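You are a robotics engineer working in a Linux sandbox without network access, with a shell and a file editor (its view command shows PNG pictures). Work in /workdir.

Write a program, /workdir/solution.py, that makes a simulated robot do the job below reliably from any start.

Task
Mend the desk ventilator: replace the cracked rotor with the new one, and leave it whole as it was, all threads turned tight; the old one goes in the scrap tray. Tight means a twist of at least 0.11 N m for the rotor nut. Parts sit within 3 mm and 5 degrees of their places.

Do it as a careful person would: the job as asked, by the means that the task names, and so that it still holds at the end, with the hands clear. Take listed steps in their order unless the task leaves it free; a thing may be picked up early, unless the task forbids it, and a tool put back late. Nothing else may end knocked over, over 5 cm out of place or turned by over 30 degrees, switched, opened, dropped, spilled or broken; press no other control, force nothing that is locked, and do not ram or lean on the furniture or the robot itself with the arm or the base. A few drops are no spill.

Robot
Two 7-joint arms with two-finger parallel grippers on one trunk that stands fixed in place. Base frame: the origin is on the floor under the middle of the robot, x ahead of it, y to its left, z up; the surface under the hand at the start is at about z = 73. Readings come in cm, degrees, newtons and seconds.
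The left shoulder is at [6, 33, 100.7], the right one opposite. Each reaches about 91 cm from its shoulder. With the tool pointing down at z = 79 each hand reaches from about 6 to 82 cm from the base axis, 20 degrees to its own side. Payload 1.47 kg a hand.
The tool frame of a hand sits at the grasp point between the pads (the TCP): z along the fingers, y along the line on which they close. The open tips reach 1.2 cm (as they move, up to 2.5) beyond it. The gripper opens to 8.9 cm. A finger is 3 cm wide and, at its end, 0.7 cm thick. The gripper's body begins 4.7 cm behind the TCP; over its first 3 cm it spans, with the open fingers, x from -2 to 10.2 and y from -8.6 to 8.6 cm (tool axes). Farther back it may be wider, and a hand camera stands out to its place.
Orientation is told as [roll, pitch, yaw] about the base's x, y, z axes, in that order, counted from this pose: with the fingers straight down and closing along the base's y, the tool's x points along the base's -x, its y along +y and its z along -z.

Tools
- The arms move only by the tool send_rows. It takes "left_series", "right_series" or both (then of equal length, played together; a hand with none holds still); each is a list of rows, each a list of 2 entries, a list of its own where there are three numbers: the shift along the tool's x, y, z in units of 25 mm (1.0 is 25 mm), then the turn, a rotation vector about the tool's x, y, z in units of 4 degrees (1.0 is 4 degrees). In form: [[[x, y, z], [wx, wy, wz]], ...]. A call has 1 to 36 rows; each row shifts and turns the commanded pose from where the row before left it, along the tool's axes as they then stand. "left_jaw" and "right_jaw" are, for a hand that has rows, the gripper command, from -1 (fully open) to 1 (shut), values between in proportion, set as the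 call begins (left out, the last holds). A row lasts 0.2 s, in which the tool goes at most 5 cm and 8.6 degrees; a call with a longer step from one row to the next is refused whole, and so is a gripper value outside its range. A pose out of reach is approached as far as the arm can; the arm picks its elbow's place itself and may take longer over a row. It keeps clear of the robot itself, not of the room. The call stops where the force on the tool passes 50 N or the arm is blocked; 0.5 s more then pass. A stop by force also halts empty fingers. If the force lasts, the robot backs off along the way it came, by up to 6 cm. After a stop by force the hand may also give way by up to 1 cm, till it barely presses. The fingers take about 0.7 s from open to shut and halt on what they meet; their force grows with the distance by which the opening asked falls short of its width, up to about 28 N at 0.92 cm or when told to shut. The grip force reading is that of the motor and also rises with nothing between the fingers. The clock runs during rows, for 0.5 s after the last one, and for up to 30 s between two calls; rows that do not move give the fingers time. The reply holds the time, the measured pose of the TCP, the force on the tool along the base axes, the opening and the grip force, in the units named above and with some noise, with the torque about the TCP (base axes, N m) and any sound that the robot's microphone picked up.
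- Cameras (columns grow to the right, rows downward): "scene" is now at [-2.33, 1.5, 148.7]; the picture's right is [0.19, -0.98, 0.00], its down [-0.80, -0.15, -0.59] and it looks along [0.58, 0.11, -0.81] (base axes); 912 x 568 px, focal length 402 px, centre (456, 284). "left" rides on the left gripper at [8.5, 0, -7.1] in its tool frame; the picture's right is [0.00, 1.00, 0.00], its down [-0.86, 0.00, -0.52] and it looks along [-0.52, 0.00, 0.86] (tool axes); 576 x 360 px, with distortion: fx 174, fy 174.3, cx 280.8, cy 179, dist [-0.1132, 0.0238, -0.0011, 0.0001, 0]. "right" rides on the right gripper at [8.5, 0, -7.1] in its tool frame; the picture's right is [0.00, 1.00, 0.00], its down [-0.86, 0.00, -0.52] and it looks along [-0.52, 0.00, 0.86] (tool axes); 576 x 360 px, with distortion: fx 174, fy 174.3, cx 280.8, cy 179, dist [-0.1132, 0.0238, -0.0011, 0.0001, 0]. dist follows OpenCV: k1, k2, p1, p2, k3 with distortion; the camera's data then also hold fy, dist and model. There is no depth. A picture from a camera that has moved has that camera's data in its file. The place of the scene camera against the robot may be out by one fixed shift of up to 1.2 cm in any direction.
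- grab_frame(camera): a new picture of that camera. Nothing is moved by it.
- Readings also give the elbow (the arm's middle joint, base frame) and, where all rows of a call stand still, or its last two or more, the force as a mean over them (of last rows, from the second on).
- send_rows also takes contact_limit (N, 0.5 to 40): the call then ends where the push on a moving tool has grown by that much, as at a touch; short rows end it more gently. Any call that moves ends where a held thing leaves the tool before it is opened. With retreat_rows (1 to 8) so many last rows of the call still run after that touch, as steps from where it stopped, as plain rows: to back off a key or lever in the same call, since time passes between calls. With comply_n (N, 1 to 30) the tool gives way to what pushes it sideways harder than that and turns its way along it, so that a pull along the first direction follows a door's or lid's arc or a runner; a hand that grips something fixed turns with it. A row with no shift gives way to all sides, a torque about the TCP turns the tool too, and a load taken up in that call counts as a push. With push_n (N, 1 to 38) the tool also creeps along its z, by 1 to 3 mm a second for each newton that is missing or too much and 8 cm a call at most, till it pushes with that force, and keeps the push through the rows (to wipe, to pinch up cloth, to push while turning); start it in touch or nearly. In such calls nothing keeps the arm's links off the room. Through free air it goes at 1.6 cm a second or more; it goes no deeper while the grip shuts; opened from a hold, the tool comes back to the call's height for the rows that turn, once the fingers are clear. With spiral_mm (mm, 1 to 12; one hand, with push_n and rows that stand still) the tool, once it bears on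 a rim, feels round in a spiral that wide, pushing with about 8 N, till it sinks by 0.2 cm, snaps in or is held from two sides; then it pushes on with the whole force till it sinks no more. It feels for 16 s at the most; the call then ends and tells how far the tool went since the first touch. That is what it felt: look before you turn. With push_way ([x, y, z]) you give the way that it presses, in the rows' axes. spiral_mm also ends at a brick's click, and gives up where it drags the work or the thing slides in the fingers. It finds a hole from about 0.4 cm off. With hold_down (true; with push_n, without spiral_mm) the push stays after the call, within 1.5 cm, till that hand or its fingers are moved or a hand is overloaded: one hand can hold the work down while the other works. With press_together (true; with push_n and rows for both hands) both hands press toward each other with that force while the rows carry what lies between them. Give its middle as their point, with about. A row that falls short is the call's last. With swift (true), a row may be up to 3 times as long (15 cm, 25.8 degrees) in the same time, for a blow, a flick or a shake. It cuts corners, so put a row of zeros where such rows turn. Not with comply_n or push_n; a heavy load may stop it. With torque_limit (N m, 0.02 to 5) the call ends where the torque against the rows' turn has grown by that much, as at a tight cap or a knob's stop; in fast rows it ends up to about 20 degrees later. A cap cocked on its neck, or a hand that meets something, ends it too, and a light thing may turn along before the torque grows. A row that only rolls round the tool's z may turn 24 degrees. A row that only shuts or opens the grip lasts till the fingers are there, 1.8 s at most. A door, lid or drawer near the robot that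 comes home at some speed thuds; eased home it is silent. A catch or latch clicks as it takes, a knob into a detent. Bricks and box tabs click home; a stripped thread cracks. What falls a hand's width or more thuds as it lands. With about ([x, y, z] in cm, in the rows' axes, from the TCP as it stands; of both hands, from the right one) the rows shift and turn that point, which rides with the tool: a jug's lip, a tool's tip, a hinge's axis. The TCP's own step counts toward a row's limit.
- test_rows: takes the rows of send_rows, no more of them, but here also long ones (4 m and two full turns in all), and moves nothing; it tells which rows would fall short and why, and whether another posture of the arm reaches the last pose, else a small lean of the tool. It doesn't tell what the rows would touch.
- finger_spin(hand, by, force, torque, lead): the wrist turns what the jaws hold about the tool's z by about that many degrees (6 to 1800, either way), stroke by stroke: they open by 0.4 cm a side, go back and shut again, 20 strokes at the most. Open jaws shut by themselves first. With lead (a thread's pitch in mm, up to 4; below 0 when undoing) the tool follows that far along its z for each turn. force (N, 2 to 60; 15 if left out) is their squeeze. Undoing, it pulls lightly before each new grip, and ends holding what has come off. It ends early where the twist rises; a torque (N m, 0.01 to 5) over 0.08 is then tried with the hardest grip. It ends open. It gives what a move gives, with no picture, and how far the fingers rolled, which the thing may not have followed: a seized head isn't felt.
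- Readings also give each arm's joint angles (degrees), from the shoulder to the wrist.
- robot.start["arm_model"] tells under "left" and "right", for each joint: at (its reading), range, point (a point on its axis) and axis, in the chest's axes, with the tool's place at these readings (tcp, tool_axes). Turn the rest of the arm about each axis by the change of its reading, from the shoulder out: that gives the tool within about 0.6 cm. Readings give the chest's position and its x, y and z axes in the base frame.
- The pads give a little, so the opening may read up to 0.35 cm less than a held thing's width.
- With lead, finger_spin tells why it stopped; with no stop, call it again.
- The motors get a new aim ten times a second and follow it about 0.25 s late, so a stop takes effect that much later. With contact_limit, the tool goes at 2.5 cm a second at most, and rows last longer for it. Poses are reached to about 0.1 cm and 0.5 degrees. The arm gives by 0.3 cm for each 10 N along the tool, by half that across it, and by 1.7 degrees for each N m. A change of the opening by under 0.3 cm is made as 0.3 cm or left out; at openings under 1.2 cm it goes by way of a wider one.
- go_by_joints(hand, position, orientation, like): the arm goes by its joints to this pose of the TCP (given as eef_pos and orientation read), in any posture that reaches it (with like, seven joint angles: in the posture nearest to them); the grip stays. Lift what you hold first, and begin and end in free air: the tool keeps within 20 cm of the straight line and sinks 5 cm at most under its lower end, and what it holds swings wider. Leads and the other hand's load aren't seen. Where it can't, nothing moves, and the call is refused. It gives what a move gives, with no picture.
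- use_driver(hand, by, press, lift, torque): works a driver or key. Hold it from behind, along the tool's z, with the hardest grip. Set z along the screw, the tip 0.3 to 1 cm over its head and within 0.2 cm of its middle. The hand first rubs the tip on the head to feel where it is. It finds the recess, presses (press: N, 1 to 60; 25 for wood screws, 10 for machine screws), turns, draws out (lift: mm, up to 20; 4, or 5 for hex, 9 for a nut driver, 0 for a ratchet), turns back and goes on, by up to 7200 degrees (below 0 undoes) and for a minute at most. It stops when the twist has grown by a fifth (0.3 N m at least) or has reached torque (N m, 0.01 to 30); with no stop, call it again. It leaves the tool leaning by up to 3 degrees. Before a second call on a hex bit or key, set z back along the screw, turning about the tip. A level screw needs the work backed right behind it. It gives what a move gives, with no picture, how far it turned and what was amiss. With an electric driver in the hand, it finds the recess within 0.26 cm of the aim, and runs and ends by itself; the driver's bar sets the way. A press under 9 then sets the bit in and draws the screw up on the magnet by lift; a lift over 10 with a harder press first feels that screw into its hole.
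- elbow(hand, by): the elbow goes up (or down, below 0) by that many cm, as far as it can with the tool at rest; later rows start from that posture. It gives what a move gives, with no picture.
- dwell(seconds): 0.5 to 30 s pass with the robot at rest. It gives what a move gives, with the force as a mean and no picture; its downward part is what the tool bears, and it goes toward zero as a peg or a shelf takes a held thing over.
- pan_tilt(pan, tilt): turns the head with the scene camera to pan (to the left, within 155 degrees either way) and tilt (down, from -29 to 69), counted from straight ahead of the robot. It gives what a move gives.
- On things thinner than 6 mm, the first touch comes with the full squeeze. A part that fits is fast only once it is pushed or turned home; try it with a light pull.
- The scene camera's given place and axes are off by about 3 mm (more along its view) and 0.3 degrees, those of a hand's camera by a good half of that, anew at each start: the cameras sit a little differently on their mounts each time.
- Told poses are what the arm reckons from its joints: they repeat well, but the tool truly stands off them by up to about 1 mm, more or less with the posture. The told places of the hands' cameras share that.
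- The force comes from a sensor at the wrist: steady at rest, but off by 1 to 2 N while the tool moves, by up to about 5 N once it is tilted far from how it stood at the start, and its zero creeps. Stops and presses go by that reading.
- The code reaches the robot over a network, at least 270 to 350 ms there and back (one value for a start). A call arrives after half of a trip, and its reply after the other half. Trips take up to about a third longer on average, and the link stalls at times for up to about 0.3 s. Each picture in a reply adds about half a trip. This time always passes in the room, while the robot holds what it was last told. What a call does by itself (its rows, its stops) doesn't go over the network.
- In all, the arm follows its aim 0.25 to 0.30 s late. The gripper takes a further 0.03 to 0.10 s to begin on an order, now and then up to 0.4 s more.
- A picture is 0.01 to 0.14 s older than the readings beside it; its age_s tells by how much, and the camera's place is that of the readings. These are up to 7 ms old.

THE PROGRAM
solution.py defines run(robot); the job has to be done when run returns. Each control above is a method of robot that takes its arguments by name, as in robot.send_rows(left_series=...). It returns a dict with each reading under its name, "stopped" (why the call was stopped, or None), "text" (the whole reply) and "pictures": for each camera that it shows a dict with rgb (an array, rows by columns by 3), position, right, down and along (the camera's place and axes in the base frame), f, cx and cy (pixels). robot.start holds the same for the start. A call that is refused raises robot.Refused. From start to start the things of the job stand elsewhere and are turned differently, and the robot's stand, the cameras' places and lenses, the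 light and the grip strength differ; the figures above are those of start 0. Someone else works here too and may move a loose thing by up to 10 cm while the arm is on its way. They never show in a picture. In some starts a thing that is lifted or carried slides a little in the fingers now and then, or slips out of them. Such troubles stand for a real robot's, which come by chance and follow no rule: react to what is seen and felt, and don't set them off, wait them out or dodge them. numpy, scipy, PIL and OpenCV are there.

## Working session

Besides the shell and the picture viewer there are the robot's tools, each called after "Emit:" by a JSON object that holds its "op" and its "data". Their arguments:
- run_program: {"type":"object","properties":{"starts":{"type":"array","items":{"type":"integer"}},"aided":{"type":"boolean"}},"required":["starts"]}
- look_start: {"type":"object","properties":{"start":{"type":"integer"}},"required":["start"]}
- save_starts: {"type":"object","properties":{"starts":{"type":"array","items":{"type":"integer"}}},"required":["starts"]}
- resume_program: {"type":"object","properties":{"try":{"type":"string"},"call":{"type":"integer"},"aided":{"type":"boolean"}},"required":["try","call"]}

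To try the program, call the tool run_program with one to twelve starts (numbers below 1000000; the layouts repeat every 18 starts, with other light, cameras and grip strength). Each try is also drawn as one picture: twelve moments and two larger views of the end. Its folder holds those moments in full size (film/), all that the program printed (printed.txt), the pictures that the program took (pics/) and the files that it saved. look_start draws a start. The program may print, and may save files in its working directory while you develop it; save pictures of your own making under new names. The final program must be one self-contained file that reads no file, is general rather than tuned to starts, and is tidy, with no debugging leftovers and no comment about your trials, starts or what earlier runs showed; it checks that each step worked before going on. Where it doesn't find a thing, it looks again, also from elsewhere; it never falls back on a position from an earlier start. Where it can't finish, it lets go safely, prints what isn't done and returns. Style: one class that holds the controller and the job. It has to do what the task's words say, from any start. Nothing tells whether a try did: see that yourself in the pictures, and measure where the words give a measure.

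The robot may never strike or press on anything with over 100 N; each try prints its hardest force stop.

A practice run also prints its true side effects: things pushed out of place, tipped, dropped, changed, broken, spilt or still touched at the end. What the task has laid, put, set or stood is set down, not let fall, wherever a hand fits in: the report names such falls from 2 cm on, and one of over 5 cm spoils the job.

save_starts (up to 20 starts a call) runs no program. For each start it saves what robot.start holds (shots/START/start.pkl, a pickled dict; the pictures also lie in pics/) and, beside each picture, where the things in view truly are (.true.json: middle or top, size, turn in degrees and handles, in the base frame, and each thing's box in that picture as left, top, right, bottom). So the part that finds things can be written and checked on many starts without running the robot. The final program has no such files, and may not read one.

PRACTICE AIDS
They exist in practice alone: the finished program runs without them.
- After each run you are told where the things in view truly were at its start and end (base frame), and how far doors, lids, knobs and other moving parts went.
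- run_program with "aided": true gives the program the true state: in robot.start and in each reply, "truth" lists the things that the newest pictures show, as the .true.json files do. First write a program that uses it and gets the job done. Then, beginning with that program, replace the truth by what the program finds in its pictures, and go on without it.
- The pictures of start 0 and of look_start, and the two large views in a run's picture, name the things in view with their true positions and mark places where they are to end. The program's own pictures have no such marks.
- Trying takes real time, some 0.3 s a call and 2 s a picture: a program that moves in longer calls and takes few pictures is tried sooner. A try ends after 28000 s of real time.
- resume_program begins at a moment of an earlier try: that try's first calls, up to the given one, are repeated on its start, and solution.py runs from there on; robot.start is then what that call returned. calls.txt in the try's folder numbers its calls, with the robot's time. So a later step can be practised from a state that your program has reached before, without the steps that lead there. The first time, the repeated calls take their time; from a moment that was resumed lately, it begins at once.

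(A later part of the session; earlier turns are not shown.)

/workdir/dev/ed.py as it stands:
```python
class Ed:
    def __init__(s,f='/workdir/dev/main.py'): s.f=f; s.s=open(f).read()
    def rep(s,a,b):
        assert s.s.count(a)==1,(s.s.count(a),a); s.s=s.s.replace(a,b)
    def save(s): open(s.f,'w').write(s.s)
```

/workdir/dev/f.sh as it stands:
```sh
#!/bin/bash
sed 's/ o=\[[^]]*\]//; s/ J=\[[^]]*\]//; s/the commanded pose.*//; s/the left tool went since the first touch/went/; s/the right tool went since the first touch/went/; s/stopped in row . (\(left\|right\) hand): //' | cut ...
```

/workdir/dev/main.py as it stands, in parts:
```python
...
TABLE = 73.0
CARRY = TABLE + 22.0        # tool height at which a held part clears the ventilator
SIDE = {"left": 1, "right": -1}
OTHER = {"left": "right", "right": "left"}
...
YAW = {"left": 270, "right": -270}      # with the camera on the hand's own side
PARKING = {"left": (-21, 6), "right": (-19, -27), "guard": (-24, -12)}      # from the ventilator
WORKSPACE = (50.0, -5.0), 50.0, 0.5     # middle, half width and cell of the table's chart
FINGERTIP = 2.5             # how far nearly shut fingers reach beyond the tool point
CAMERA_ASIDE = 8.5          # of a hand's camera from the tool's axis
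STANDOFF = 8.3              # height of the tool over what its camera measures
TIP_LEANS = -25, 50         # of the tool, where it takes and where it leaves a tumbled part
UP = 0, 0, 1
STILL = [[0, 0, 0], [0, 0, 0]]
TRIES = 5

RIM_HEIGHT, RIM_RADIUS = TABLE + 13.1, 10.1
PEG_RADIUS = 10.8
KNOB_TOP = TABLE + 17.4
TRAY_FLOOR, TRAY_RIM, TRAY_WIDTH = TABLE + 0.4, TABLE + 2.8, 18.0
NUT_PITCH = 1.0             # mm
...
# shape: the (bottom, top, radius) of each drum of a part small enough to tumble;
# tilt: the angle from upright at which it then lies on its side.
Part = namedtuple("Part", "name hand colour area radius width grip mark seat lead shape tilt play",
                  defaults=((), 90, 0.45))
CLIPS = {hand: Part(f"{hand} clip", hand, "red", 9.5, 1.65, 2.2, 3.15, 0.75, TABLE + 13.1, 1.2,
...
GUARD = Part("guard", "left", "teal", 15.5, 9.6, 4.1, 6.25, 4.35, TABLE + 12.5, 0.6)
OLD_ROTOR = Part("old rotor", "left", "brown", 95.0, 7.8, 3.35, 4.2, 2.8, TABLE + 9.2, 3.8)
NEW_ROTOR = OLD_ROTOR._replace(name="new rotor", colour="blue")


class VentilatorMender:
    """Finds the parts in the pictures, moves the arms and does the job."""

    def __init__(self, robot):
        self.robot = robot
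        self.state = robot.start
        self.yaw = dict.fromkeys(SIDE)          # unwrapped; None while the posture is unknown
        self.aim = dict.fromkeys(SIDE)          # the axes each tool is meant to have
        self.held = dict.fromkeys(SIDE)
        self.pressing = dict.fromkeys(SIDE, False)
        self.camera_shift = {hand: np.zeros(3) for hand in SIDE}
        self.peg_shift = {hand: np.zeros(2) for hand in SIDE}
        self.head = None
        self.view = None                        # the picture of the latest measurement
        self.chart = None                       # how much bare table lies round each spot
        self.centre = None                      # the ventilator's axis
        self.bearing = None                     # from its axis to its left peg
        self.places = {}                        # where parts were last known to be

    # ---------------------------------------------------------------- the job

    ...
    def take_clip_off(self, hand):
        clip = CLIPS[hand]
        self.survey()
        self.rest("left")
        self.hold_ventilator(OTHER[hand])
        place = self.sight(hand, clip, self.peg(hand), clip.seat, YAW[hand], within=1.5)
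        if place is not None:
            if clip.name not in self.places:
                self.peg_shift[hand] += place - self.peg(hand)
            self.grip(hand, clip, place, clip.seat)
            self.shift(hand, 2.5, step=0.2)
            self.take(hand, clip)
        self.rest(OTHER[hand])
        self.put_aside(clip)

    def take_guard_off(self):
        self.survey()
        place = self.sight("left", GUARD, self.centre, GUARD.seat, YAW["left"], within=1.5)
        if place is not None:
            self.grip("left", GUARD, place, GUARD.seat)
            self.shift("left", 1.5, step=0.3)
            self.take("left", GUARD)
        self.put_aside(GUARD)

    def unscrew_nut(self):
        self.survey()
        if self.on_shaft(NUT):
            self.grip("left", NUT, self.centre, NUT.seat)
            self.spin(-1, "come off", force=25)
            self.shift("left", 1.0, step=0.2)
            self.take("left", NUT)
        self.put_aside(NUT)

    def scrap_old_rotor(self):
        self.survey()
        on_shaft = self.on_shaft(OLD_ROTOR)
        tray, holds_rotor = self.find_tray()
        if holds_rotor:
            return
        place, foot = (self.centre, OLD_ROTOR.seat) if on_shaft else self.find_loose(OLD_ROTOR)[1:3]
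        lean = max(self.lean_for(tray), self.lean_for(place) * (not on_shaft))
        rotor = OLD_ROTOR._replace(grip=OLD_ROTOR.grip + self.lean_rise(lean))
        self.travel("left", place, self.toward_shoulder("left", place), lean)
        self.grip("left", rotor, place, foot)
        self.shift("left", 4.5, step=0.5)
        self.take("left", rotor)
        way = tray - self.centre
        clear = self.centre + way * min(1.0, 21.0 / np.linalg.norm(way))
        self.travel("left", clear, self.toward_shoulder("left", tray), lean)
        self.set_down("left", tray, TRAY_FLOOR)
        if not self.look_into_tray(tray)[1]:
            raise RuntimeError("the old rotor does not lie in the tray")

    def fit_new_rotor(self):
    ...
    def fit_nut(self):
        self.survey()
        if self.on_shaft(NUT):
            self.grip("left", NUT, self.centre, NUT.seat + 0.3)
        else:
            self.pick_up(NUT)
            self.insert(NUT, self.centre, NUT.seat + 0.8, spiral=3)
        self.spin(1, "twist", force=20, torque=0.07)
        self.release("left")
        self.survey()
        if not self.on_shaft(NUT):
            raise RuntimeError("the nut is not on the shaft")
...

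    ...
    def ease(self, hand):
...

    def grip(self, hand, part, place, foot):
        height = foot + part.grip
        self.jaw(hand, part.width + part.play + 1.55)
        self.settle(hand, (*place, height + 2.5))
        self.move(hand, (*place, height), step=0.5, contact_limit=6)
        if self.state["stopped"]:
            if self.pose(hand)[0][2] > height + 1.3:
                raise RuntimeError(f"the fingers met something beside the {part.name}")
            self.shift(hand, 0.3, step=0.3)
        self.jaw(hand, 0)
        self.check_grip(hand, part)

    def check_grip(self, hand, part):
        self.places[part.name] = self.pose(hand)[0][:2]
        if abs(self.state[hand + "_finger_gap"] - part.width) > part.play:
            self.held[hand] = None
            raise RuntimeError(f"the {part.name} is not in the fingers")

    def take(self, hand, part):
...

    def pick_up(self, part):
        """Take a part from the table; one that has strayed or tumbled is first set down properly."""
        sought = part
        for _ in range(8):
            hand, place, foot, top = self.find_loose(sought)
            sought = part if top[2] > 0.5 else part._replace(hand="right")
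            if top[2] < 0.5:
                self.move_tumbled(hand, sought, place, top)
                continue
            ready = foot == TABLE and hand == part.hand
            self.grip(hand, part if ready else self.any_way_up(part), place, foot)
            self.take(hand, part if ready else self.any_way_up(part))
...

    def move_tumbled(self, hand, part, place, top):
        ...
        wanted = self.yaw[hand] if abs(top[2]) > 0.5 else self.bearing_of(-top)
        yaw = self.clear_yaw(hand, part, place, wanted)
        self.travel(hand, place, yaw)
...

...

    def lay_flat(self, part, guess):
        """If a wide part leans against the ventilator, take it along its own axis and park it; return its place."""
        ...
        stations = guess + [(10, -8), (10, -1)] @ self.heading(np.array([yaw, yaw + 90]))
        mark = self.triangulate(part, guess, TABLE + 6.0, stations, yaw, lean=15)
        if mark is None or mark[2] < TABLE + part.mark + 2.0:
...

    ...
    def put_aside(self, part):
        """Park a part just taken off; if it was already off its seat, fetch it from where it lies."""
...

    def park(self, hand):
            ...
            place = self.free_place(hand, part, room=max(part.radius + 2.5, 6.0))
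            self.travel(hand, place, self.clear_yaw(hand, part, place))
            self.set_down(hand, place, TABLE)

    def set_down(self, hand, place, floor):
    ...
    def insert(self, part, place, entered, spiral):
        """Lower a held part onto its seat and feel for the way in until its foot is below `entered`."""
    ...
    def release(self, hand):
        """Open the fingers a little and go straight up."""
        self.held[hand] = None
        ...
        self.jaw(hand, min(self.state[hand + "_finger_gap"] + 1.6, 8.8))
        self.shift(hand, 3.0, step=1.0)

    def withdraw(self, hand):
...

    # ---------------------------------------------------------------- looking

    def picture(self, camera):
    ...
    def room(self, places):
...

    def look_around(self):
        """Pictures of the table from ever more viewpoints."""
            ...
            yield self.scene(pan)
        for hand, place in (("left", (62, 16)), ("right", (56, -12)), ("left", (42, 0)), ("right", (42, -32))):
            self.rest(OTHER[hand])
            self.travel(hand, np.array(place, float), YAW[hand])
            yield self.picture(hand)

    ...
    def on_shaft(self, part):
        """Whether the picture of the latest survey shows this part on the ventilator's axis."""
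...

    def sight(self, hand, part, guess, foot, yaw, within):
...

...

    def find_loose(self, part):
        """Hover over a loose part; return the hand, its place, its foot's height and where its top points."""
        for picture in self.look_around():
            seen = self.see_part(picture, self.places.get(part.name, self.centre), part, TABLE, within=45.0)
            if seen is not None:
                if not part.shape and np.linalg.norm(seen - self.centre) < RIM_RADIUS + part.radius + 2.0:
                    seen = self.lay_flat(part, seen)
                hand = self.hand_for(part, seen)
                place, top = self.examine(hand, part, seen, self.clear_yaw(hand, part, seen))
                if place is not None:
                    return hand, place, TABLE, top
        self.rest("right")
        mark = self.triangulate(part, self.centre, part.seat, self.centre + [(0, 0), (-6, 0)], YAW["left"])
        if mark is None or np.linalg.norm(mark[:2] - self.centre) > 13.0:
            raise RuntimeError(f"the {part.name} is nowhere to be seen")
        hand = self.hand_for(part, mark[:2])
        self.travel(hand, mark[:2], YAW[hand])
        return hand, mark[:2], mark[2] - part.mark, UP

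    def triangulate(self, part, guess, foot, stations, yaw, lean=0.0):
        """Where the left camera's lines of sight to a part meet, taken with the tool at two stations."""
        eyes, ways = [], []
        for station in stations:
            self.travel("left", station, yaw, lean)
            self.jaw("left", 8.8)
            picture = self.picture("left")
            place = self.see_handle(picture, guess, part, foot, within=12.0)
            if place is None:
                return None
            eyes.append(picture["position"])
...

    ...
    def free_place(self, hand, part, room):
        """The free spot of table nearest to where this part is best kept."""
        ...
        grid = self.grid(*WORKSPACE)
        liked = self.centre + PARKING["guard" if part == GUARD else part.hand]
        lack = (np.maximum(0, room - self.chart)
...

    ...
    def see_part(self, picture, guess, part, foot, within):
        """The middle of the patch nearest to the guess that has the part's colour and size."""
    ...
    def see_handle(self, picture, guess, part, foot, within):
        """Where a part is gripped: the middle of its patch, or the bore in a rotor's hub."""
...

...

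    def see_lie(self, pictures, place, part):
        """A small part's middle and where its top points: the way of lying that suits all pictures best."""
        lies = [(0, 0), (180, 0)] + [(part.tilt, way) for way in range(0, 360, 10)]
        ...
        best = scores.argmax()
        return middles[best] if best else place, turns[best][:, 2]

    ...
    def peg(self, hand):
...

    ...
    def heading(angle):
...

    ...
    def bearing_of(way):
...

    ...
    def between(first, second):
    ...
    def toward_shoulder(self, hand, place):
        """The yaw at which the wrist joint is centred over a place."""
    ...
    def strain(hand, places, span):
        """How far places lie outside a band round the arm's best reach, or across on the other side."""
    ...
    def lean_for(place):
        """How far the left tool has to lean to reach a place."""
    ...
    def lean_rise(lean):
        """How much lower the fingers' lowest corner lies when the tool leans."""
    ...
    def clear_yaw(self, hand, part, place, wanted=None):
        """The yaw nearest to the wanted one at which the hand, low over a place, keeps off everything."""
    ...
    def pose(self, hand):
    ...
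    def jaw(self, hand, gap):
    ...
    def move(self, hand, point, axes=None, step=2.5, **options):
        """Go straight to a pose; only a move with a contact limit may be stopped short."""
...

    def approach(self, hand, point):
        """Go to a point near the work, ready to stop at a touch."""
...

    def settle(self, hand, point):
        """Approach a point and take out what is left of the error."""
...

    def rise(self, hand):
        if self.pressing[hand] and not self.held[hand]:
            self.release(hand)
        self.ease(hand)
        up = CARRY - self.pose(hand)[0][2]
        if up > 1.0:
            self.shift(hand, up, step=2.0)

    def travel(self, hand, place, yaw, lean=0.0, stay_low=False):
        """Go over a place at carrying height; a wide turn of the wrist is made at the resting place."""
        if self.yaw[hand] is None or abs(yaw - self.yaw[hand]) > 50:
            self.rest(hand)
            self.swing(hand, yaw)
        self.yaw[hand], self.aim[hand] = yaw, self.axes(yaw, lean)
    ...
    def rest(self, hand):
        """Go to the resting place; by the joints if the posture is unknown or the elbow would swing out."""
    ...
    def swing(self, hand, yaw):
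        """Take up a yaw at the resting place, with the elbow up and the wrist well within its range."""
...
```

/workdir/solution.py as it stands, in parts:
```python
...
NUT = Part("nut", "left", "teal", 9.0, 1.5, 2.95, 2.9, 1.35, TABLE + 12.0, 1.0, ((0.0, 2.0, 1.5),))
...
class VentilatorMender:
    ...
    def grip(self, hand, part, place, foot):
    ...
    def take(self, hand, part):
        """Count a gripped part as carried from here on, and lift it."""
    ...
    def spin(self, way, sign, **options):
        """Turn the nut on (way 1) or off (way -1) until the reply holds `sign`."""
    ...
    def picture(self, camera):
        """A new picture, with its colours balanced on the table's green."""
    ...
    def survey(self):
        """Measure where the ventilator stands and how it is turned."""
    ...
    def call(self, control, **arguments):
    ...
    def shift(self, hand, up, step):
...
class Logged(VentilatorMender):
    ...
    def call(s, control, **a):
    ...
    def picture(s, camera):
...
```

```bash
cd /workdir; sed -n '11,19p' runs/038_start13/log.txt | cut -c1-500; ls runs/038_start13; head -c 1500 runs/038_start13/calls.txt | tail -c 600; grep -n "Setback\|spin" runs/037_start2/log.txt | sed -n 1,30p | dev/f.sh 250; grep -n "desk vent" runs/037_start2/log.txt runs/037_start8/log.txt | cut -c1-170
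```

```text
#9 505.4 unscrew_nut>grip>jaw l  p=[59.05,3.1,88.5] o=[-0.1,-0.2,-90.0] F=[0.4,-0.1,0.2] Tz=0.0 gap=2.96 J=[24,31,7,88,-4,61,122] 
#10 507.0 unscrew_nut l  p=[59.05,3.1,88.5] o=[-0.1,-0.2,-90.0] F=[0.4,-0.1,0.2] Tz=-0.01 gap=2.96 J=[24,31,6,88,-4,61,122] ['TOUCH']
#11 508.7 unscrew_nut l  p=[59.05,3.1,88.5] o=[-0.1,-0.2,-90.0] F=[0.2,-0.1,0.2] Tz=0.0 gap=2.96 J=[24,31,6,88,-4,61,122] ['TOUCH']
#12 510.3 unscrew_nut l  p=[59.05,3.1,88.5] o=[-0.1,-0.2,-90.0] F=[0.3,-0.1,0.1] Tz=0.0 gap=2.96 J=[24,31,6,88,-4,61,122] ['TOUCH']
#13 512.0 unscrew_nut l  p=[59.05,3.1,88.5] o=[-0.1,-0.2,-90.0] F=[0.1,0.0,0.2] Tz=0.0 gap=2.96 J=[24,31,6,88,-4,61,122] ['TOUCH']
#14 PIC 2 left unscrew_nut
#15 514.4 unscrew_nut>take>rise>shift l  p=[58.98,3.03,94.95] o=[-0.1,-0.2,-90.0] F=[0.6,-0.5,-0.2] Tz=-0.02 gap=2.96 J=[24,28,6,82,-3,70,121] inhand [-0.02,0.02,1.85] tilt 0 
#16 PIC 3 left unscrew_nut
      CHANGED rotor nut [59.1, 3.0, 86.6] -39.0 -> [59.0, 3.0, 93.2] -39.0 0
calls.txt
film
film.png
log.txt
p001.pkl
p002.pkl
p003.pkl
p004.pkl
pics
printed.txt
solution.py
me
45 115.9 s send_rows
46 118.3 s send_rows
47 120.4 s send_rows
48 122.3 s send_rows
49 126.0 s send_rows
50 127.2 s send_rows
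51 131.3 s send_rows
52 132.6 s send_rows
53 134.1 s send_rows
54 138.9 s send_rows
55 139.2 s grab_frame
56 142.3 s send_rows
57 144.3 s send_rows
58 147.8 s send_rows
59 151.6 s send_rows
60 152.9 s send_rows
61 154.5 s send_rows
62 157.3 s send_rows
63 160.0 s send_rows
64 161.3 s send_rows
65 162.6 s send_rows
66 163.0 s grab_frame
67 166.6 s send_rows
68 168.4 s send_rows
69 171.4 s send_rows
70 172.7 s send_rows
71 175.3 s send_rows
72 179.2 s send_rows
73 183.123:Setback-drop guard call 114 from r=14.0 b=204 z=22.0 -> r=11.9 b=205 z=9.6 tilt 63
124:Setback in 'take the guard off': the guard is not in the fingers
175:Setback-test take the guard off OK 
186:#171 445.1 unscrew_nut>spin l {'by': -1800} p=[58.83,-1.99,88.12] F=[0.4,0.2,-0.1] Tz=0.01 gap=4.52 ['fingers rolled: -761.0','strokes: 6']
187:#172 507.0 unscrew_nut>spin l {'by': -1800} p=[58.84,-1.93,88.32] F=[0.3,0.2,-0.3] Tz=0.01 gap=4.52 ['fingers rolled: -720.0','strokes: 5']
188:#173 567.6 unscrew_nut>spin l {'by': -1800} p=[58.81,-2.05,89.08] F=[0.0,0.7,-0.5] Tz=0.01 gap=3.0 ['fingers rolled: -720.0','strokes: 5','stopped: it has come off its thread and is still held']
195:Setback-drop nut call 178 from r=0.1 b=352 z=19.1 -> r=0.1 b=352 z=13.6 tilt 0
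196:Setback in 'unscrew the nut': the nut is not in the fingers
208:#190 633.9 unscrew_nut>spin l {'by': -1800} p=[58.87,-2.01,88.56] F=[-0.5,0.4,-0.9] Tz=0.01 gap=2.96 ['fingers rolled: -401.0','strokes: 4','stopped: it has come off its thread and is still held']
222:Setback-test unscrew the nut OK 
301:Setback-drop nut call 273 from r=0.0 b=22 z=16.9 -> r=0.2 b=333 z=13.7 tilt 0
302:Setback in 'screw the nut on tight': the nut is not in the fingers
316:#287 900.3 fit_nut>spin l {'by': 1800,'torque': 0.07} p=[58.76,-1.86,87.93] F=[-0.6,0.6,-0.6] Tz=0.0 gap=4.44 ['fingers rolled: 1200.0','strokes: 7']
317:#288 963.8 fit_nut>spin l {'by': 1800,'torque': 0.07} p=[58.69,-1.86,87.75] F=[-0.5,1.1,-0.8] Tz=0.0 gap=4.44 ['fingers rolled: 900.0','strokes: 6']
318:#289 985.6 fit_nut>spin l {'by': 1800,'torque': 0.07} p=[58.72,-1.86,87.75] F=[-0.3,0.8,-1.0] Tz=0.0 gap=4.44 ['fingers rolled: 30.0','strokes: 2','stopped: the twist at the wrist rose to the torque asked for']
344:Setback-test screw the nut on tight OK 
371:Setback in 'fit the guard': the guard does not go onto its seat
449:Setback in 'fit the left clip': the left clip does not go onto its seat
500:Setback in 'fit the left clip': the clip did not snap home
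586:Setback in 'fit the left clip': the left clip does not go onto its seat
638:Setback in 'fit the left clip': the clip did not snap home
683:Setback in 'fit the left clip': the fingers met something beside the left clip
runs/037_start2/log.txt:214:      CHANGED desk ventilator [58.8, -2.0, 80.1] -90.0 -> [58.8, -1.9, 80.1] -131.0 0
runs/037_start2/log.txt:351:      CHANGED desk ventilator [58.8, -1.8, 80.1] -131.0 -> [58.6, -1.8, 80.1] -135.0 0
runs/037_start2/log.txt:376:      CHANGED desk ventilator [58.6, -1.8, 80.1] -135.0 -> [58.5, -2.1, 80.1] -136.0 0
runs/037_start2/log.txt:544:      CHANGED desk ventilator [58.6, -2.0, 80.1] -137.0 -> [58.3, -1.9, 80.1] -134.0 0
runs/037_start8/log.txt:194:      CHANGED desk ventilator [58.9, -1.9, 80.1] -89.0 -> [59.1, -2.2, 80.1] 86.0 0
runs/037_start8/log.txt:358:      CHANGED desk ventilator [58.8, -2.1, 80.1] 85.0 -> [58.7, -2.3, 80.1] 83.0 0
```

```bash
cd /workdir; python3 dev/mkres.py 037_start13 18 4 5; cat >> solution.py <<'E'
class Exp(Resumed):
    def unscrew_nut(s):
        s.survey()
        s.grip("left", NUT, s.centre, NUT.seat + 0.3)
        s.call("finger_spin", hand="left", by=360, lead=1, force=20, torque=0.07)
        s.picture("left")
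        s.spin(-1, "come off", force=25)
        s.picture("left")
        s.shift("left", 1.0, step=0.2)
        s.take("left", NUT)
        s.picture("left")
Main=Exp
E
```

```text
{'left': [-0.22115988643944792, 0.1920942162650059, 0.0], 'right': [0.09262432878179995, -0.003756426531135644, 0.0]} [59.03479054  3.01570904] {'left clip': array([38.  ,  9.03]), 'right clip': array([ 40.01, -24.02]), 'guard': array([35.06, -8.99]), 'nut': array([59.06,  3.04])}
```

Emit:
{"op": "resume_program", "data": {"try": "037_start13", "call": 131, "aided": true}}

```text
start 13: the program ran to its end; ended at 580 s after 27 calls; force stops 0; side effects: none; picture: runs/039_start13/film.png
truly, at the start (base frame, cm): new rotor middle [57.9, 25.9, 74.4], turned -1.0 degrees; front guard middle [59.0, 3.0, 87.9], turned -90.0 degrees; rotor nut middle [59.0, 3.0, 86.0], turned -90.0 degrees; guard clip middle [59.0, 13.8, 87.2], turned -90.0 degrees; guard clip middle [59.0, -7.8, 87.2], turned -90.0 degrees; cracked rotor middle [59.0, 2.4, 83.6], turned -90.0 degrees; scrap top [76.5, 28.3, 73.4], turned -87.0 degrees; desk ventilator middle [59.0, 3.0, 80.1], turned -90.0 degrees; herring can middle [53.7, -21.4, 77.8], turned -56.0 degrees
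truly, at the end (base frame, cm): new rotor middle [57.9, 25.9, 74.4], turned -1.0 degrees; front guard middle [35.0, -9.1, 75.4], turned -120.0 degrees; rotor nut middle [38.1, 16.4, 74.0], turned -42.0 degrees; guard clip middle [38.0, 9.0, 74.0], turned -90.0 degrees; guard clip middle [40.0, -24.0, 74.0], turned -90.0 degrees; cracked rotor middle [59.1, 2.4, 83.6], turned -90.0 degrees; scrap top [76.5, 28.3, 73.4], turned -87.0 degrees; tomato paste can middle [53.7, -29.7, 77.8], turned -73.0 degrees; divider middle [64.0, -43.3, 78.2], turned -90.0 degrees; divider middle [64.0, -40.5, 78.2], turned -90.0 degrees; divider middle [64.0, -37.7, 78.2], turned -90.0 degrees; tomato paste can middle [62.0, -29.7, 77.8], turned -88.0 degrees; herring can middle [53.7, -21.4, 77.8], turned -56.0 degrees; desk ventilator middle [59.1, 3.0, 80.1], turned -90.0 degrees; divider block middle [64.0, -40.5, 74.2], turned 0.0 degrees; tomato paste can middle [62.0, -21.3, 77.8], turned -100.0 degrees
Done.
```

```bash
cd /workdir; cat runs/039_start13/log.txt | dev/f.sh 220 | sed -n 8,26p
```

```text
#6 499.8 unscrew_nut>grip>jaw l  p=[59.03,2.96,94.39] F=[0.5,-0.3,0.1] Tz=0.0 gap=4.92 
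#7 502.4 unscrew_nut>grip>settle>approach l  p=[59.02,3.05,90.68] F=[0.8,-0.2,-0.1] Tz=-0.01 gap=4.92 
#8 504.3 unscrew_nut>grip l  p=[59.03,3.06,88.23] F=[0.7,-0.2,0.0] Tz=0.0 gap=4.92 
#9 505.8 unscrew_nut>grip>jaw l  p=[59.01,3.06,88.21] F=[-0.2,-0.3,0.1] Tz=0.0 gap=2.96 
#10 525.6 unscrew_nut l {'by': 360,'torque': 0.07} p=[59.06,3.06,88.12] F=[0.7,-0.4,0.0] Tz=-0.01 gap=4.44 ['fingers rolled: 360.0','strokes: 3']
#11 PIC 2 left unscrew_nut
#12 549.9 unscrew_nut>spin l {'by': -1800} p=[58.95,3.07,88.76] F=[0.4,-0.3,-0.3] Tz=0.0 gap=2.92 ['fingers rolled: -400.0','strokes: 3','stopped: it has come off its thread and is still held']
#13 PIC 3 left unscrew_nut
      CHANGED rotor nut [59.1, 3.0, 86.5] -40.0 -> [59.0, 3.0, 87.2] -2.0 0
#14 552.5 unscrew_nut>shift l  p=[58.96,3.06,89.71] F=[0.7,-0.7,-0.5] Tz=-0.01 gap=2.92 
#15 554.0 unscrew_nut>take>rise>shift l  p=[58.92,3.08,95.05] F=[0.6,-0.6,-0.3] Tz=-0.01 gap=2.92 inhand [-0.1,0.0,1.65] tilt 0 
#16 PIC 4 left unscrew_nut
      CHANGED rotor nut [59.0, 3.0, 87.2] -2.0 -> [59.0, 3.0, 93.4] -2.0 0
#17 556.1 let_go>park>free_place>scene l  p=[58.93,3.05,95.03] F=[0.6,-0.7,-0.2] Tz=0.0 gap=2.92 inhand [-0.07,0.01,1.63] tilt 0 
#18 PIC 5 scene let_go>park>free_place>scene
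#19 559.8 let_go>park>travel>rest>swing l  p=[44.08,21.9,104.04] F=[0.5,-0.5,-0.3] Tz=-0.01 gap=2.92 inhand [-0.0,0.02,1.64] tilt 1 
#20 561.7 let_go>park>travel l  p=[37.94,16.58,96.96] F=[0.6,-0.2,-0.4] Tz=0.0 gap=2.92 inhand [-0.08,0.06,1.56] tilt 1 
#21 564.0 let_go>park>set_down l  p=[37.98,16.48,83.9] F=[0.3,-0.8,0.0] Tz=0.01 gap=2.92 inhand [-0.08,0.02,1.6] tilt 1 
#22 567.6 let_go>park>set_down l  p=[38.02,16.49,77.93] F=[0.6,-0.5,-0.2] Tz=0.0 gap=2.92 inhand [-0.09,0.08,1.63] tilt 1 
```

```bash
cd /workdir; cat > dev/e26.py <<'E'
import sys,re; sys.path.insert(0,'/workdir/dev')
from ed import Ed
e=Ed()
def method(name,new):
    m=re.search(r'(    @\w+\n)?    def %s\(.*?(?=\n    (def |@|# ---)|\n\ndef run)'%name,e.s,re.S)
    assert m,name
    e.s=e.s[:m.start()]+new.strip('\n')+'\n'+e.s[m.end():] if new else e.s[:m.start()]+e.s[m.end()+1:]
e.rep('''TIP_LEANS = -25, 50         # of the tool, where it takes and where it leaves a tumbled part
UP = 0, 0, 1
STILL = [[0, 0, 0], [0, 0, 0]]
TRIES = 5

RIM_HEIGHT''','''ENTRY = 10.0                # how far a leaning tool comes and goes along its axis
LEANS = 0, 15, 25, 35, -15, -25, -35, -45
TIP_LEANS = -25, 50         # of the tool, where it takes and where it leaves a tumbled part
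HANDOVER = np.array([46.0, -10.0, TABLE + 35.0])
UP, DOWN = (0, 0, 1), (0, 0, -1)
STILL = [[0, 0, 0], [0, 0, 0]]
TRIES = 8

# Corners of a hand in its tool's axes: fingertips, knuckles, body and camera.
HAND = np.array([(x, side * y, z) for side in (1, -1) for x, y, z in (
    (1.5, 3.5, 2.3), (-1.5, 3.5, 2.3), (0, 7, -4.5), (2, 5, -4.7), (-2, 5, -4.7), (3.7, 4.5, -12),
    (-3.7, 4.5, -12), (-6, 2, -7.5), (-6, 2, -11.5), (9, 2, -5.8), (10.2, 2, -8))])
# Heights over the table, and the ventilator's radius at each.
OUTLINE = (2.0, 2.5, 7.5, 11.5, 14.5, 17.5, 19.0), (7.2, 5.0, 5.0, 10.1, 10.1, 2.0, -2.0)
RIM_HEIGHT''')
e.rep('PEG_RADIUS = 10.8\n','PEG_RADIUS, LUG_RADIUS, RING_RADIUS = 10.8, 2.0, 9.0\n')
e.rep('''# tilt: the angle from upright at which it then lies on its side.
Part = namedtuple("Part", "name hand colour area radius width grip mark seat lead shape tilt play",
                  defaults=((), 90, 0.45))''','''# tilt: the angle from upright at which it then lies on its side;
# lean: of the tool that holds it while it stands level.
Part = namedtuple("Part", "name hand colour area radius width grip mark seat lead shape tilt play lean",
                  defaults=((), 90, 0.45, 0))''')
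e.rep('''NEW_ROTOR = OLD_ROTOR._replace(name="new rotor", colour="blue")
''','''NEW_ROTOR = OLD_ROTOR._replace(name="new rotor", colour="blue")

# How a loose part is reached, where it lies, how high its foot is and where its top points.
Find = namedtuple("Find", "hand yaw lean place foot top", defaults=(TABLE, UP))
''')
e.rep('''# where parts were last known to be
''','''# where parts were last known to be
        self.slipped = set()                    # names of parts that have left the fingers unasked
''')
method('unscrew_nut','''
    def unscrew_nut(self):
        self.survey()
        if self.on_shaft(NUT):
            fell_back = NUT.name in self.slipped
            self.grip("left", NUT, self.centre, NUT.seat + 0.3 * fell_back)
            if fell_back:       # it jams on the thread's first turn unless it is run on a little
                self.call("finger_spin", hand="left", by=360, lead=NUT_PITCH, force=20, torque=0.07)
            self.spin(-1, "come off", force=25)
            self.take("left", NUT, guided=1.0)
        self.put_aside(NUT)
''')
e.rep('''            self.shift(hand, 2.5, step=0.2)
            self.take(hand, clip)
''','''            self.take(hand, clip, guided=2.5)
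''')
e.rep('''            self.shift("left", 1.5, step=0.3)
            self.take("left", GUARD)
''','''            self.take("left", GUARD, guided=1.5)
''')
e.rep('''        place, foot = (self.centre, OLD_ROTOR.seat) if on_shaft else self.find_loose(OLD_ROTOR)[1:3]
        lean = max(self.lean_for(tray), self.lean_for(place) * (not on_shaft))
        rotor = OLD_ROTOR._replace(grip=OLD_ROTOR.grip + self.lean_rise(lean))
        self.travel("left", place, self.toward_shoulder("left", place), lean)
        self.grip("left", rotor, place, foot)
        self.shift("left", 4.5, step=0.5)
        self.take("left", rotor)
''','''        place, foot = (self.centre, OLD_ROTOR.seat) if on_shaft else (self.make_ready(OLD_ROTOR), TABLE)
        lean = self.lean_for(tray)
        rotor = self.with_lean(OLD_ROTOR, lean)
        self.travel("left", place, self.toward_shoulder("left", place), lean)
        self.grip("left", rotor, place, foot)
        self.take("left", rotor, guided=4.5)
''')
e.rep('''        else:
            self.pick_up(NUT)
''','''        else:
            if NUT.name in self.slipped:
                self.make_ready(NUT)
                self.survey()
                if not self.on_shaft(NEW_ROTOR):
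                    self.fit_new_rotor()
            self.pick_up(NUT)
''')
method('grip','''
    def grip(self, hand, part, place, foot):
        point = np.append(place, foot + part.grip)
        self.jaw(hand, part.width + part.play + 1.55)
        self.settle(hand, point - 2.5 * self.aim[hand][:, 2])
        self.move(hand, point, step=0.5, contact_limit=6)
        if self.state["stopped"]:
            if np.linalg.norm(self.pose(hand)[0] - point) > 1.3:
                raise RuntimeError(f"the fingers met something beside the {part.name}")
            self.back_off(hand, 0.3)
        self.jaw(hand, 0)
        self.check_grip(hand, part)
''')
e.rep('''            self.held[hand] = None
            raise RuntimeError(f"the {part.name} is not in the fingers")''','''            self.held[hand] = None
            self.slipped.add(part.name)
            raise RuntimeError(f"the {part.name} is not in the fingers")''')
method('take','''
    def take(self, hand, part, guided=0.0):
        """Lift a gripped part, slowly as far as its seat guides it; from there on it counts as carried."""
        if guided:
            self.shift(hand, guided, step=max(0.2, guided / 12))
        self.check_grip(hand, part)
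        self.held[hand] = part
        self.rise(hand)
''')
method('pick_up','''
    def pick_up(self, part):
        self.grip(part.hand, part, self.make_ready(part), TABLE)
        self.take(part.hand, part)
''')
method('move_tumbled',''); method('tip',''); method('lay_flat',''); method('any_way_up','')
e.rep('''            self.travel(hand, place, self.clear_yaw(hand, part, place))
''','''            self.travel(hand, place, *self.stance(part, place, [hand], [part.lean])[1:])
''')
e.rep('''        """Open the fingers a little and go straight up."""''','''        """Open the fingers a little and draw them back."""''')
e.rep('''        self.shift(hand, 3.0, step=1.0)
''','''        self.back_off(hand, 3.0)
''')
e.rep('''    # ---------------------------------------------------------------- looking
''','''    # ---------------------------------------------------------------- parts that have strayed

    def make_ready(self, part):
        """Hover over a loose part and return its place; if it has strayed or tumbled, put it right first."""
        sought = part
        for _ in range(10):
            find = self.find_loose(sought)
            upright = find.top[2] > 0.5
            sought = part._replace(hand="right") if part.shape and not upright else part
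            if not upright:
                (self.move_tumbled if part.shape else self.turn_over)(sought, find)
            elif find.lean or find.foot > TABLE or find.hand != part.hand:
                self.fetch(self.with_lean(self.any_way_up(part), find.lean), find)
            else:
                return find.place
        raise RuntimeError(f"the {part.name} cannot be stood up")

    def fetch(self, part, find):
        """Take a part from an awkward place, coming along the tool's axis, and park it."""
        hand, yaw, lean, place, foot, _ = find
        way = self.axes(yaw, lean)[:, 2]
        place = place - 1.6 * bool(part.shape) * way[:2]
        entry = np.append(place, foot + part.grip) - ENTRY * way
        self.rest(OTHER[hand])
        self.travel(hand, entry[:2], yaw, lean)
        self.approach(hand, np.minimum(entry, (*entry[:2], CARRY + 2)))
        self.grip(hand, part, place, foot)
        self.take(hand, part)
        self.park(hand)

    def move_tumbled(self, part, find):
        """The left hand passes a tumbled part on; the right one, which has room to lean, stands it up."""
        hand = find.hand
        wanted = find.yaw if abs(find.top[2]) > 0.5 else self.bearing_of(-find.top)
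        yaw = self.stance(part, find.place, [hand], [0], wanted)[1]
        self.travel(hand, find.place, yaw)
        self.grip(hand, self.any_way_up(part), find.place, TABLE)
        self.take(hand, self.any_way_up(part))
        if hand == "left":
            self.park(hand)
            return
        place = self.free_place(hand, part, room=11.0)
        across = self.toward_shoulder(hand, place) - 80
        self.travel(hand, place, across + 180 * (self.between(yaw, wanted) > 90))
        self.set_down(hand, place, TABLE)
        for _ in range(3):
            find = self.examine(part, place, (hand, across, 0))
            if find is None or find.top[2] > 0.5:
                break
            askew = 0 if find.top[2] < -0.5 else (self.bearing_of(-find.top) - across + 180) % 360 - 180
            if abs(askew) > 25:
                break
            place = find.place
            self.tip(hand, part, place, across + askew)
        self.rest(hand)

    def tip(self, hand, part, place, yaw):
        """Grip a part leaning one way and set it down leaning the other: it settles on its next face."""
        part = self.with_lean(self.any_way_up(part), TIP_LEANS[0])
        before, after = (place - 2.0 * self.axes(yaw, lean)[:2, 2] for lean in TIP_LEANS)
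        self.travel(hand, before, yaw, TIP_LEANS[0])
        self.grip(hand, part, before, TABLE)
        self.take(hand, part)
        self.travel(hand, after, yaw, TIP_LEANS[1])
        self.set_down(hand, after, TABLE)
        self.rise(hand)

    def turn_over(self, part, find):
        """Pass a wide part that lies upside down to the other hand, fingers to fingers, and park it."""
        giver, taker, side = find.hand, OTHER[find.hand], SIDE[find.hand]
        aside, pinched = (RING_RADIUS, part._replace(width=1.5)) if part == GUARD else (0.0, part)
        self.swing(taker, -90 * side)
        self.travel(giver, find.place - (aside, 0), 90 * side)
        self.grip(giver, pinched, find.place - (aside, 0), TABLE)
        self.take(giver, pinched)
        self.rest(giver)
        self.move(giver, HANDOVER + (0, 4 * side, 0), self.axes(90 * side, 90))
        point = self.pose(giver)[0] + (aside, -side * (part.grip + 1.35), 0)
        self.aim[taker] = self.axes(-90 * side, 90)
        self.move(taker, point - (0, side * ENTRY, 0), self.aim[taker])
        self.grip(taker, part, point[:2], point[2] - part.grip)
        self.held[taker] = part
        self.release(giver)
        self.back_off(giver, ENTRY)
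        self.rest(giver)
        self.rest(taker)
        self.park(taker)

    def lay_flat(self, part, guess):
        """Park a wide part if it leans against the ventilator; return its place."""
        self.rest("right")
        yaw = self.bearing_of(guess - self.centre) % 360
        stations = guess + [(10, -8), (10, -1)] @ self.heading(np.array([yaw, yaw + 90]))
        mark = self.triangulate(part, guess, TABLE + 6.0, stations, yaw, lean=15)
        if mark is None or mark[2] < TABLE + part.mark + 2.0:
            return guess
        yaw = self.bearing_of(mark[:2] - self.centre) % 360
        steepness = min((mark[2] - TABLE) / np.hypot(part.radius, part.mark), 0.995)
        lean = np.degrees(np.arcsin(steepness) - np.arctan2(part.mark, part.radius))
        point = mark - (part.grip - part.mark) * self.axes(yaw, lean)[:, 2]
        self.fetch(part, Find("left", yaw, lean, point[:2], point[2] - part.grip))
        return self.places[part.name]

    def bare_shaft(self):
        """Park whichever rotor is on the shaft; return whether there was one."""
        self.survey()
        for rotor in filter(self.on_shaft, (OLD_ROTOR, NEW_ROTOR)):
            self.grip("left", rotor, self.centre, rotor.seat)
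            self.take("left", rotor, guided=4.5)
            self.park("left")
            return True
        return False

    @staticmethod
    def any_way_up(part):
        return part._replace(width=2.6, play=1.1, grip=2.9) if part.shape else part

    @staticmethod
    def with_lean(part, lean):
        """A part as a leaning tool holds it: higher up, by as much as the fingers' lowest corner dips."""
        dip = FINGERTIP * (np.cos(np.radians(lean)) - 1) + 1.5 * abs(np.sin(np.radians(lean)))
        return part._replace(grip=part.grip + dip, lean=0 if part.shape else lean)

    # ---------------------------------------------------------------- looking
''')
e.rep('''        for hand, place in (("left", (62, 16)), ("right", (56, -12)), ("left", (42, 0)), ("right", (42, -32))):
            self.rest(OTHER[hand])
            self.travel(hand, np.array(place, float), YAW[hand])
''','''        middle = WORKSPACE[0] if self.centre is None else self.centre
        for hand, aside in (("left", (6, 16)), ("right", (4, -14)), ("left", (-19, 0)), ("right", (-19, -32))):
            self.rest(OTHER[hand])
            self.travel(hand, np.add(middle, aside), YAW[hand])
''')
method('examine','''
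    def examine(self, part, guess, stance=None):
        """Hover over a part seen on the table and tell how it lies; None if it is not there."""
        for _ in range(3):
            hand, yaw, lean = stance or self.stance(part, guess)
            aside = ENTRY * np.sin(np.radians(lean)) if lean else CAMERA_ASIDE - part.radius / 2 * (not part.shape)
            self.rest(OTHER[hand])
            self.travel(hand, guess + aside * self.heading(yaw), yaw, lean)
            self.jaw(hand, 6.0)
            overhead = self.picture(hand)
            place = self.see_handle(overhead, guess, part, TABLE, within=12.0)
            if place is None or np.linalg.norm(place - guess) < 2.0:
                break
            guess = place
        if place is not None and not lean:
            place = self.sight(hand, part, place, TABLE, yaw, within=12.0)
        if place is None:
            return None
        if lean or not (part.shape or part.name in self.slipped):
            return Find(hand, yaw, lean, place)
        see = self.see_lie if part.shape else self.see_face
        return Find(hand, yaw, lean, *see((overhead, self.view), place, part))
''')
method('find_loose','''
    def find_loose(self, part):
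        """Look for a part all over the table, and then on the ventilator."""
        for picture in self.look_around():
            seen = self.see_part(picture, self.places.get(part.name, self.centre), part, TABLE, within=45.0)
            if seen is not None:
                if not part.shape and np.linalg.norm(seen - self.centre) < RIM_RADIUS + part.radius + 2.0:
                    seen = self.lay_flat(part, seen)
                find = self.examine(part, seen)
                if find:
                    return find
        self.rest("right")
        locate = partial(self.triangulate, part, self.centre, part.seat, self.centre + [(0, 0), (-6, 0)], YAW["left"])
        mark = locate()
        among_blades = part.name == NUT.name in self.slipped and (mark is None or mark[2] < NUT.seat - 1.0)
        if among_blades and self.bare_shaft():
            mark = locate()
        if mark is None or np.linalg.norm(mark[:2] - self.centre) > 13.0:
            raise RuntimeError(f"the {part.name} is nowhere to be seen")
        hand = min(SIDE, key=lambda hand: self.strain(hand, mark[:2], 17.0) + 0.5 * (hand != part.hand))
        along_radius = 90 + (SIDE[hand] * self.bearing_of(mark[:2] - self.centre) - 90) % 180
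        return Find(hand, SIDE[hand] * along_radius, 0, mark[:2], mark[2] - part.mark)
''')
method('triangulate','''
    def triangulate(self, part, guess, foot, stations, yaw, lean=0.0):
        """Where a part's sighted feature is, from pictures taken with the left tool at two stations."""
        pictures = []
        for station in stations:
            self.travel("left", station, yaw, lean)
            self.jaw("left", 8.8)
            pictures.append(self.picture("left"))
        return self.see_mark(pictures, guess, part, foot)
''')
method('hand_for','')
e.rep('''        liked = self.centre + PARKING["guard" if part == GUARD else part.hand]''','''        liked = self.centre + PARKING.get(part.name, PARKING[part.hand])''')
e.rep('''    def see_lie(self, pictures, place, part):
        """A small part's middle and where its top points: the way of lying that suits all pictures best."""''','''    def see_mark(self, pictures, guess, part, foot):
        """Where the lines of sight to a part from two pictures meet."""
        places = [self.see_handle(picture, guess, part, foot, within=12.0) for picture in pictures]
        if any(place is None for place in places):
            return None
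        eyes = np.array([picture["position"] for picture in pictures])
        ways = np.column_stack([places, [foot + part.mark] * 2]) - eyes
        lengths = np.linalg.lstsq(ways.T * [1, -1], eyes[1] - eyes[0], rcond=None)[0]
        first, second = eyes + lengths[:, None] * ways
        return (first + second) / 2 if np.linalg.norm(first - second) < 1.0 else None

    def see_face(self, pictures, place, part):
        """A wide part's place, foot and top: upside down, a guard's knob is low and a rotor's blades are high."""
        mark = self.see_mark(pictures, place, part, TABLE)
        raised = 0.0 if mark is None else mark[2] - part.mark - TABLE
        if raised > 1.0:
            return mark[:2], TABLE + raised, UP
        if raised < -1.5:
            return mark[:2], TABLE, DOWN
        if part.name == NEW_ROTOR.name:
            eye = pictures[1]["position"]
            blades = self.see_part(pictures[1], place, part, TABLE, within=4.0)
            spread = np.linalg.norm(place - eye[:2]) / np.linalg.norm(blades - eye[:2])
            if (eye[2] - TABLE - part.mark) * (spread - 1) < 1.2:
                return place, TABLE, DOWN
        return place, TABLE, UP

    def see_lie(self, pictures, place, part):
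        """A small part's place, foot and top: the way of lying that suits all pictures best."""''')
e.rep('''        return middles[best] if best else place, turns[best][:, 2]''','''        return middles[best] if best else place, TABLE, turns[best][:, 2]''')
method('lean_rise','')
method('clear_yaw','''
    def stance(self, part, place, hands=SIDE, leans=LEANS, wanted=None):
        """The hand, yaw and lean that reach a part on the table with ease and keep off everything else."""
        def cost(choice):
            hand, yaw, lean = choice
            axes = self.axes(yaw, lean)
            point = np.append(place - 1.6 * axes[:2, 2], TABLE + part.grip)
            swept = point + (HAND - np.linspace(0, ENTRY, 8)[:, None, None] * UP) @ axes.T
            spots, heights = swept[..., :2], swept[..., 2] - TABLE
            off_lugs = np.min([np.linalg.norm(spots - self.peg(side), axis=-1) for side in SIDE], axis=0)
            off_axis = np.minimum(np.linalg.norm(spots - self.centre, axis=-1), off_lugs + RIM_RADIUS - LUG_RADIUS)
            lack = 3 * max(0.0, np.max(np.interp(heights, *OUTLINE) + 1.5 - off_axis))
            lack += max(0.0, spots[..., 1].max() - max(self.centre[1] + 35.0, place[1] + 7.0))
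            lack += self.strain(hand, point[:2] - 24.0 * axes[:2, 2], 17.0)
            if part.shape:
                lack += (self.room(spots[0]) < 0.4) @ np.interp(heights[0], (1.0, 9.0, 14.0), (1.0, 0.3, 0.0))
            usual = SIDE[hand] * min(abs(YAW[hand]), abs(self.toward_shoulder(hand, place)) + 120)
            askew = self.between(yaw, usual if wanted is None else wanted)
            return lack + abs(lean) / 20 + askew / 200 + 0.5 * (hand != part.hand)
        return min(((hand, SIDE[hand] * yaw, lean) for hand in hands for lean in leans for yaw in range(0, 331, 15)
                    if abs(yaw - abs(self.toward_shoulder(hand, place))) < 160), key=cost)
''')
e.rep('''    def approach(self, hand, point):''','''    def back_off(self, hand, distance):
        point, axes = self.pose(hand)
        self.move(hand, point - distance * axes[:, 2], step=1.0)

    def approach(self, hand, point):''')
method('rise','''
    def rise(self, hand):
        """Go up to carrying height; a tool that leans in under the rim backs out first."""
        if self.pressing[hand] and not self.held[hand]:
            self.release(hand)
        self.ease(hand)
        point, axes = self.pose(hand)
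        if axes[2, 2] > -0.99 and point[2] < RIM_HEIGHT - 3.0 and np.linalg.norm(point[:2] - self.centre) < 20.0:
            self.back_off(hand, ENTRY)
        up = CARRY - self.pose(hand)[0][2]
        if up > 1.0:
            self.shift(hand, up, step=2.0)
''')
e.save()
E
cp dev/main_v3.py dev/main.py; python3 dev/e26.py && python3 -m pyflakes dev/main.py; python3 -c "import ast;ast.parse(open('dev/main.py').read())"; wc -l dev/main.py; diff dev/main_v3.py dev/main.py | grep -c .; grep -n "clear_yaw\|lean_rise\|hand_for" dev/main.py; grep -n -B1 -A0 "^    def \|^    @" dev/main.py | grep -v "def \|@\|^--" | grep -v '^[0-9]*-$' | head
```

```text
1063 dev/main.py
506
python3.13: No module named pyflakes
```

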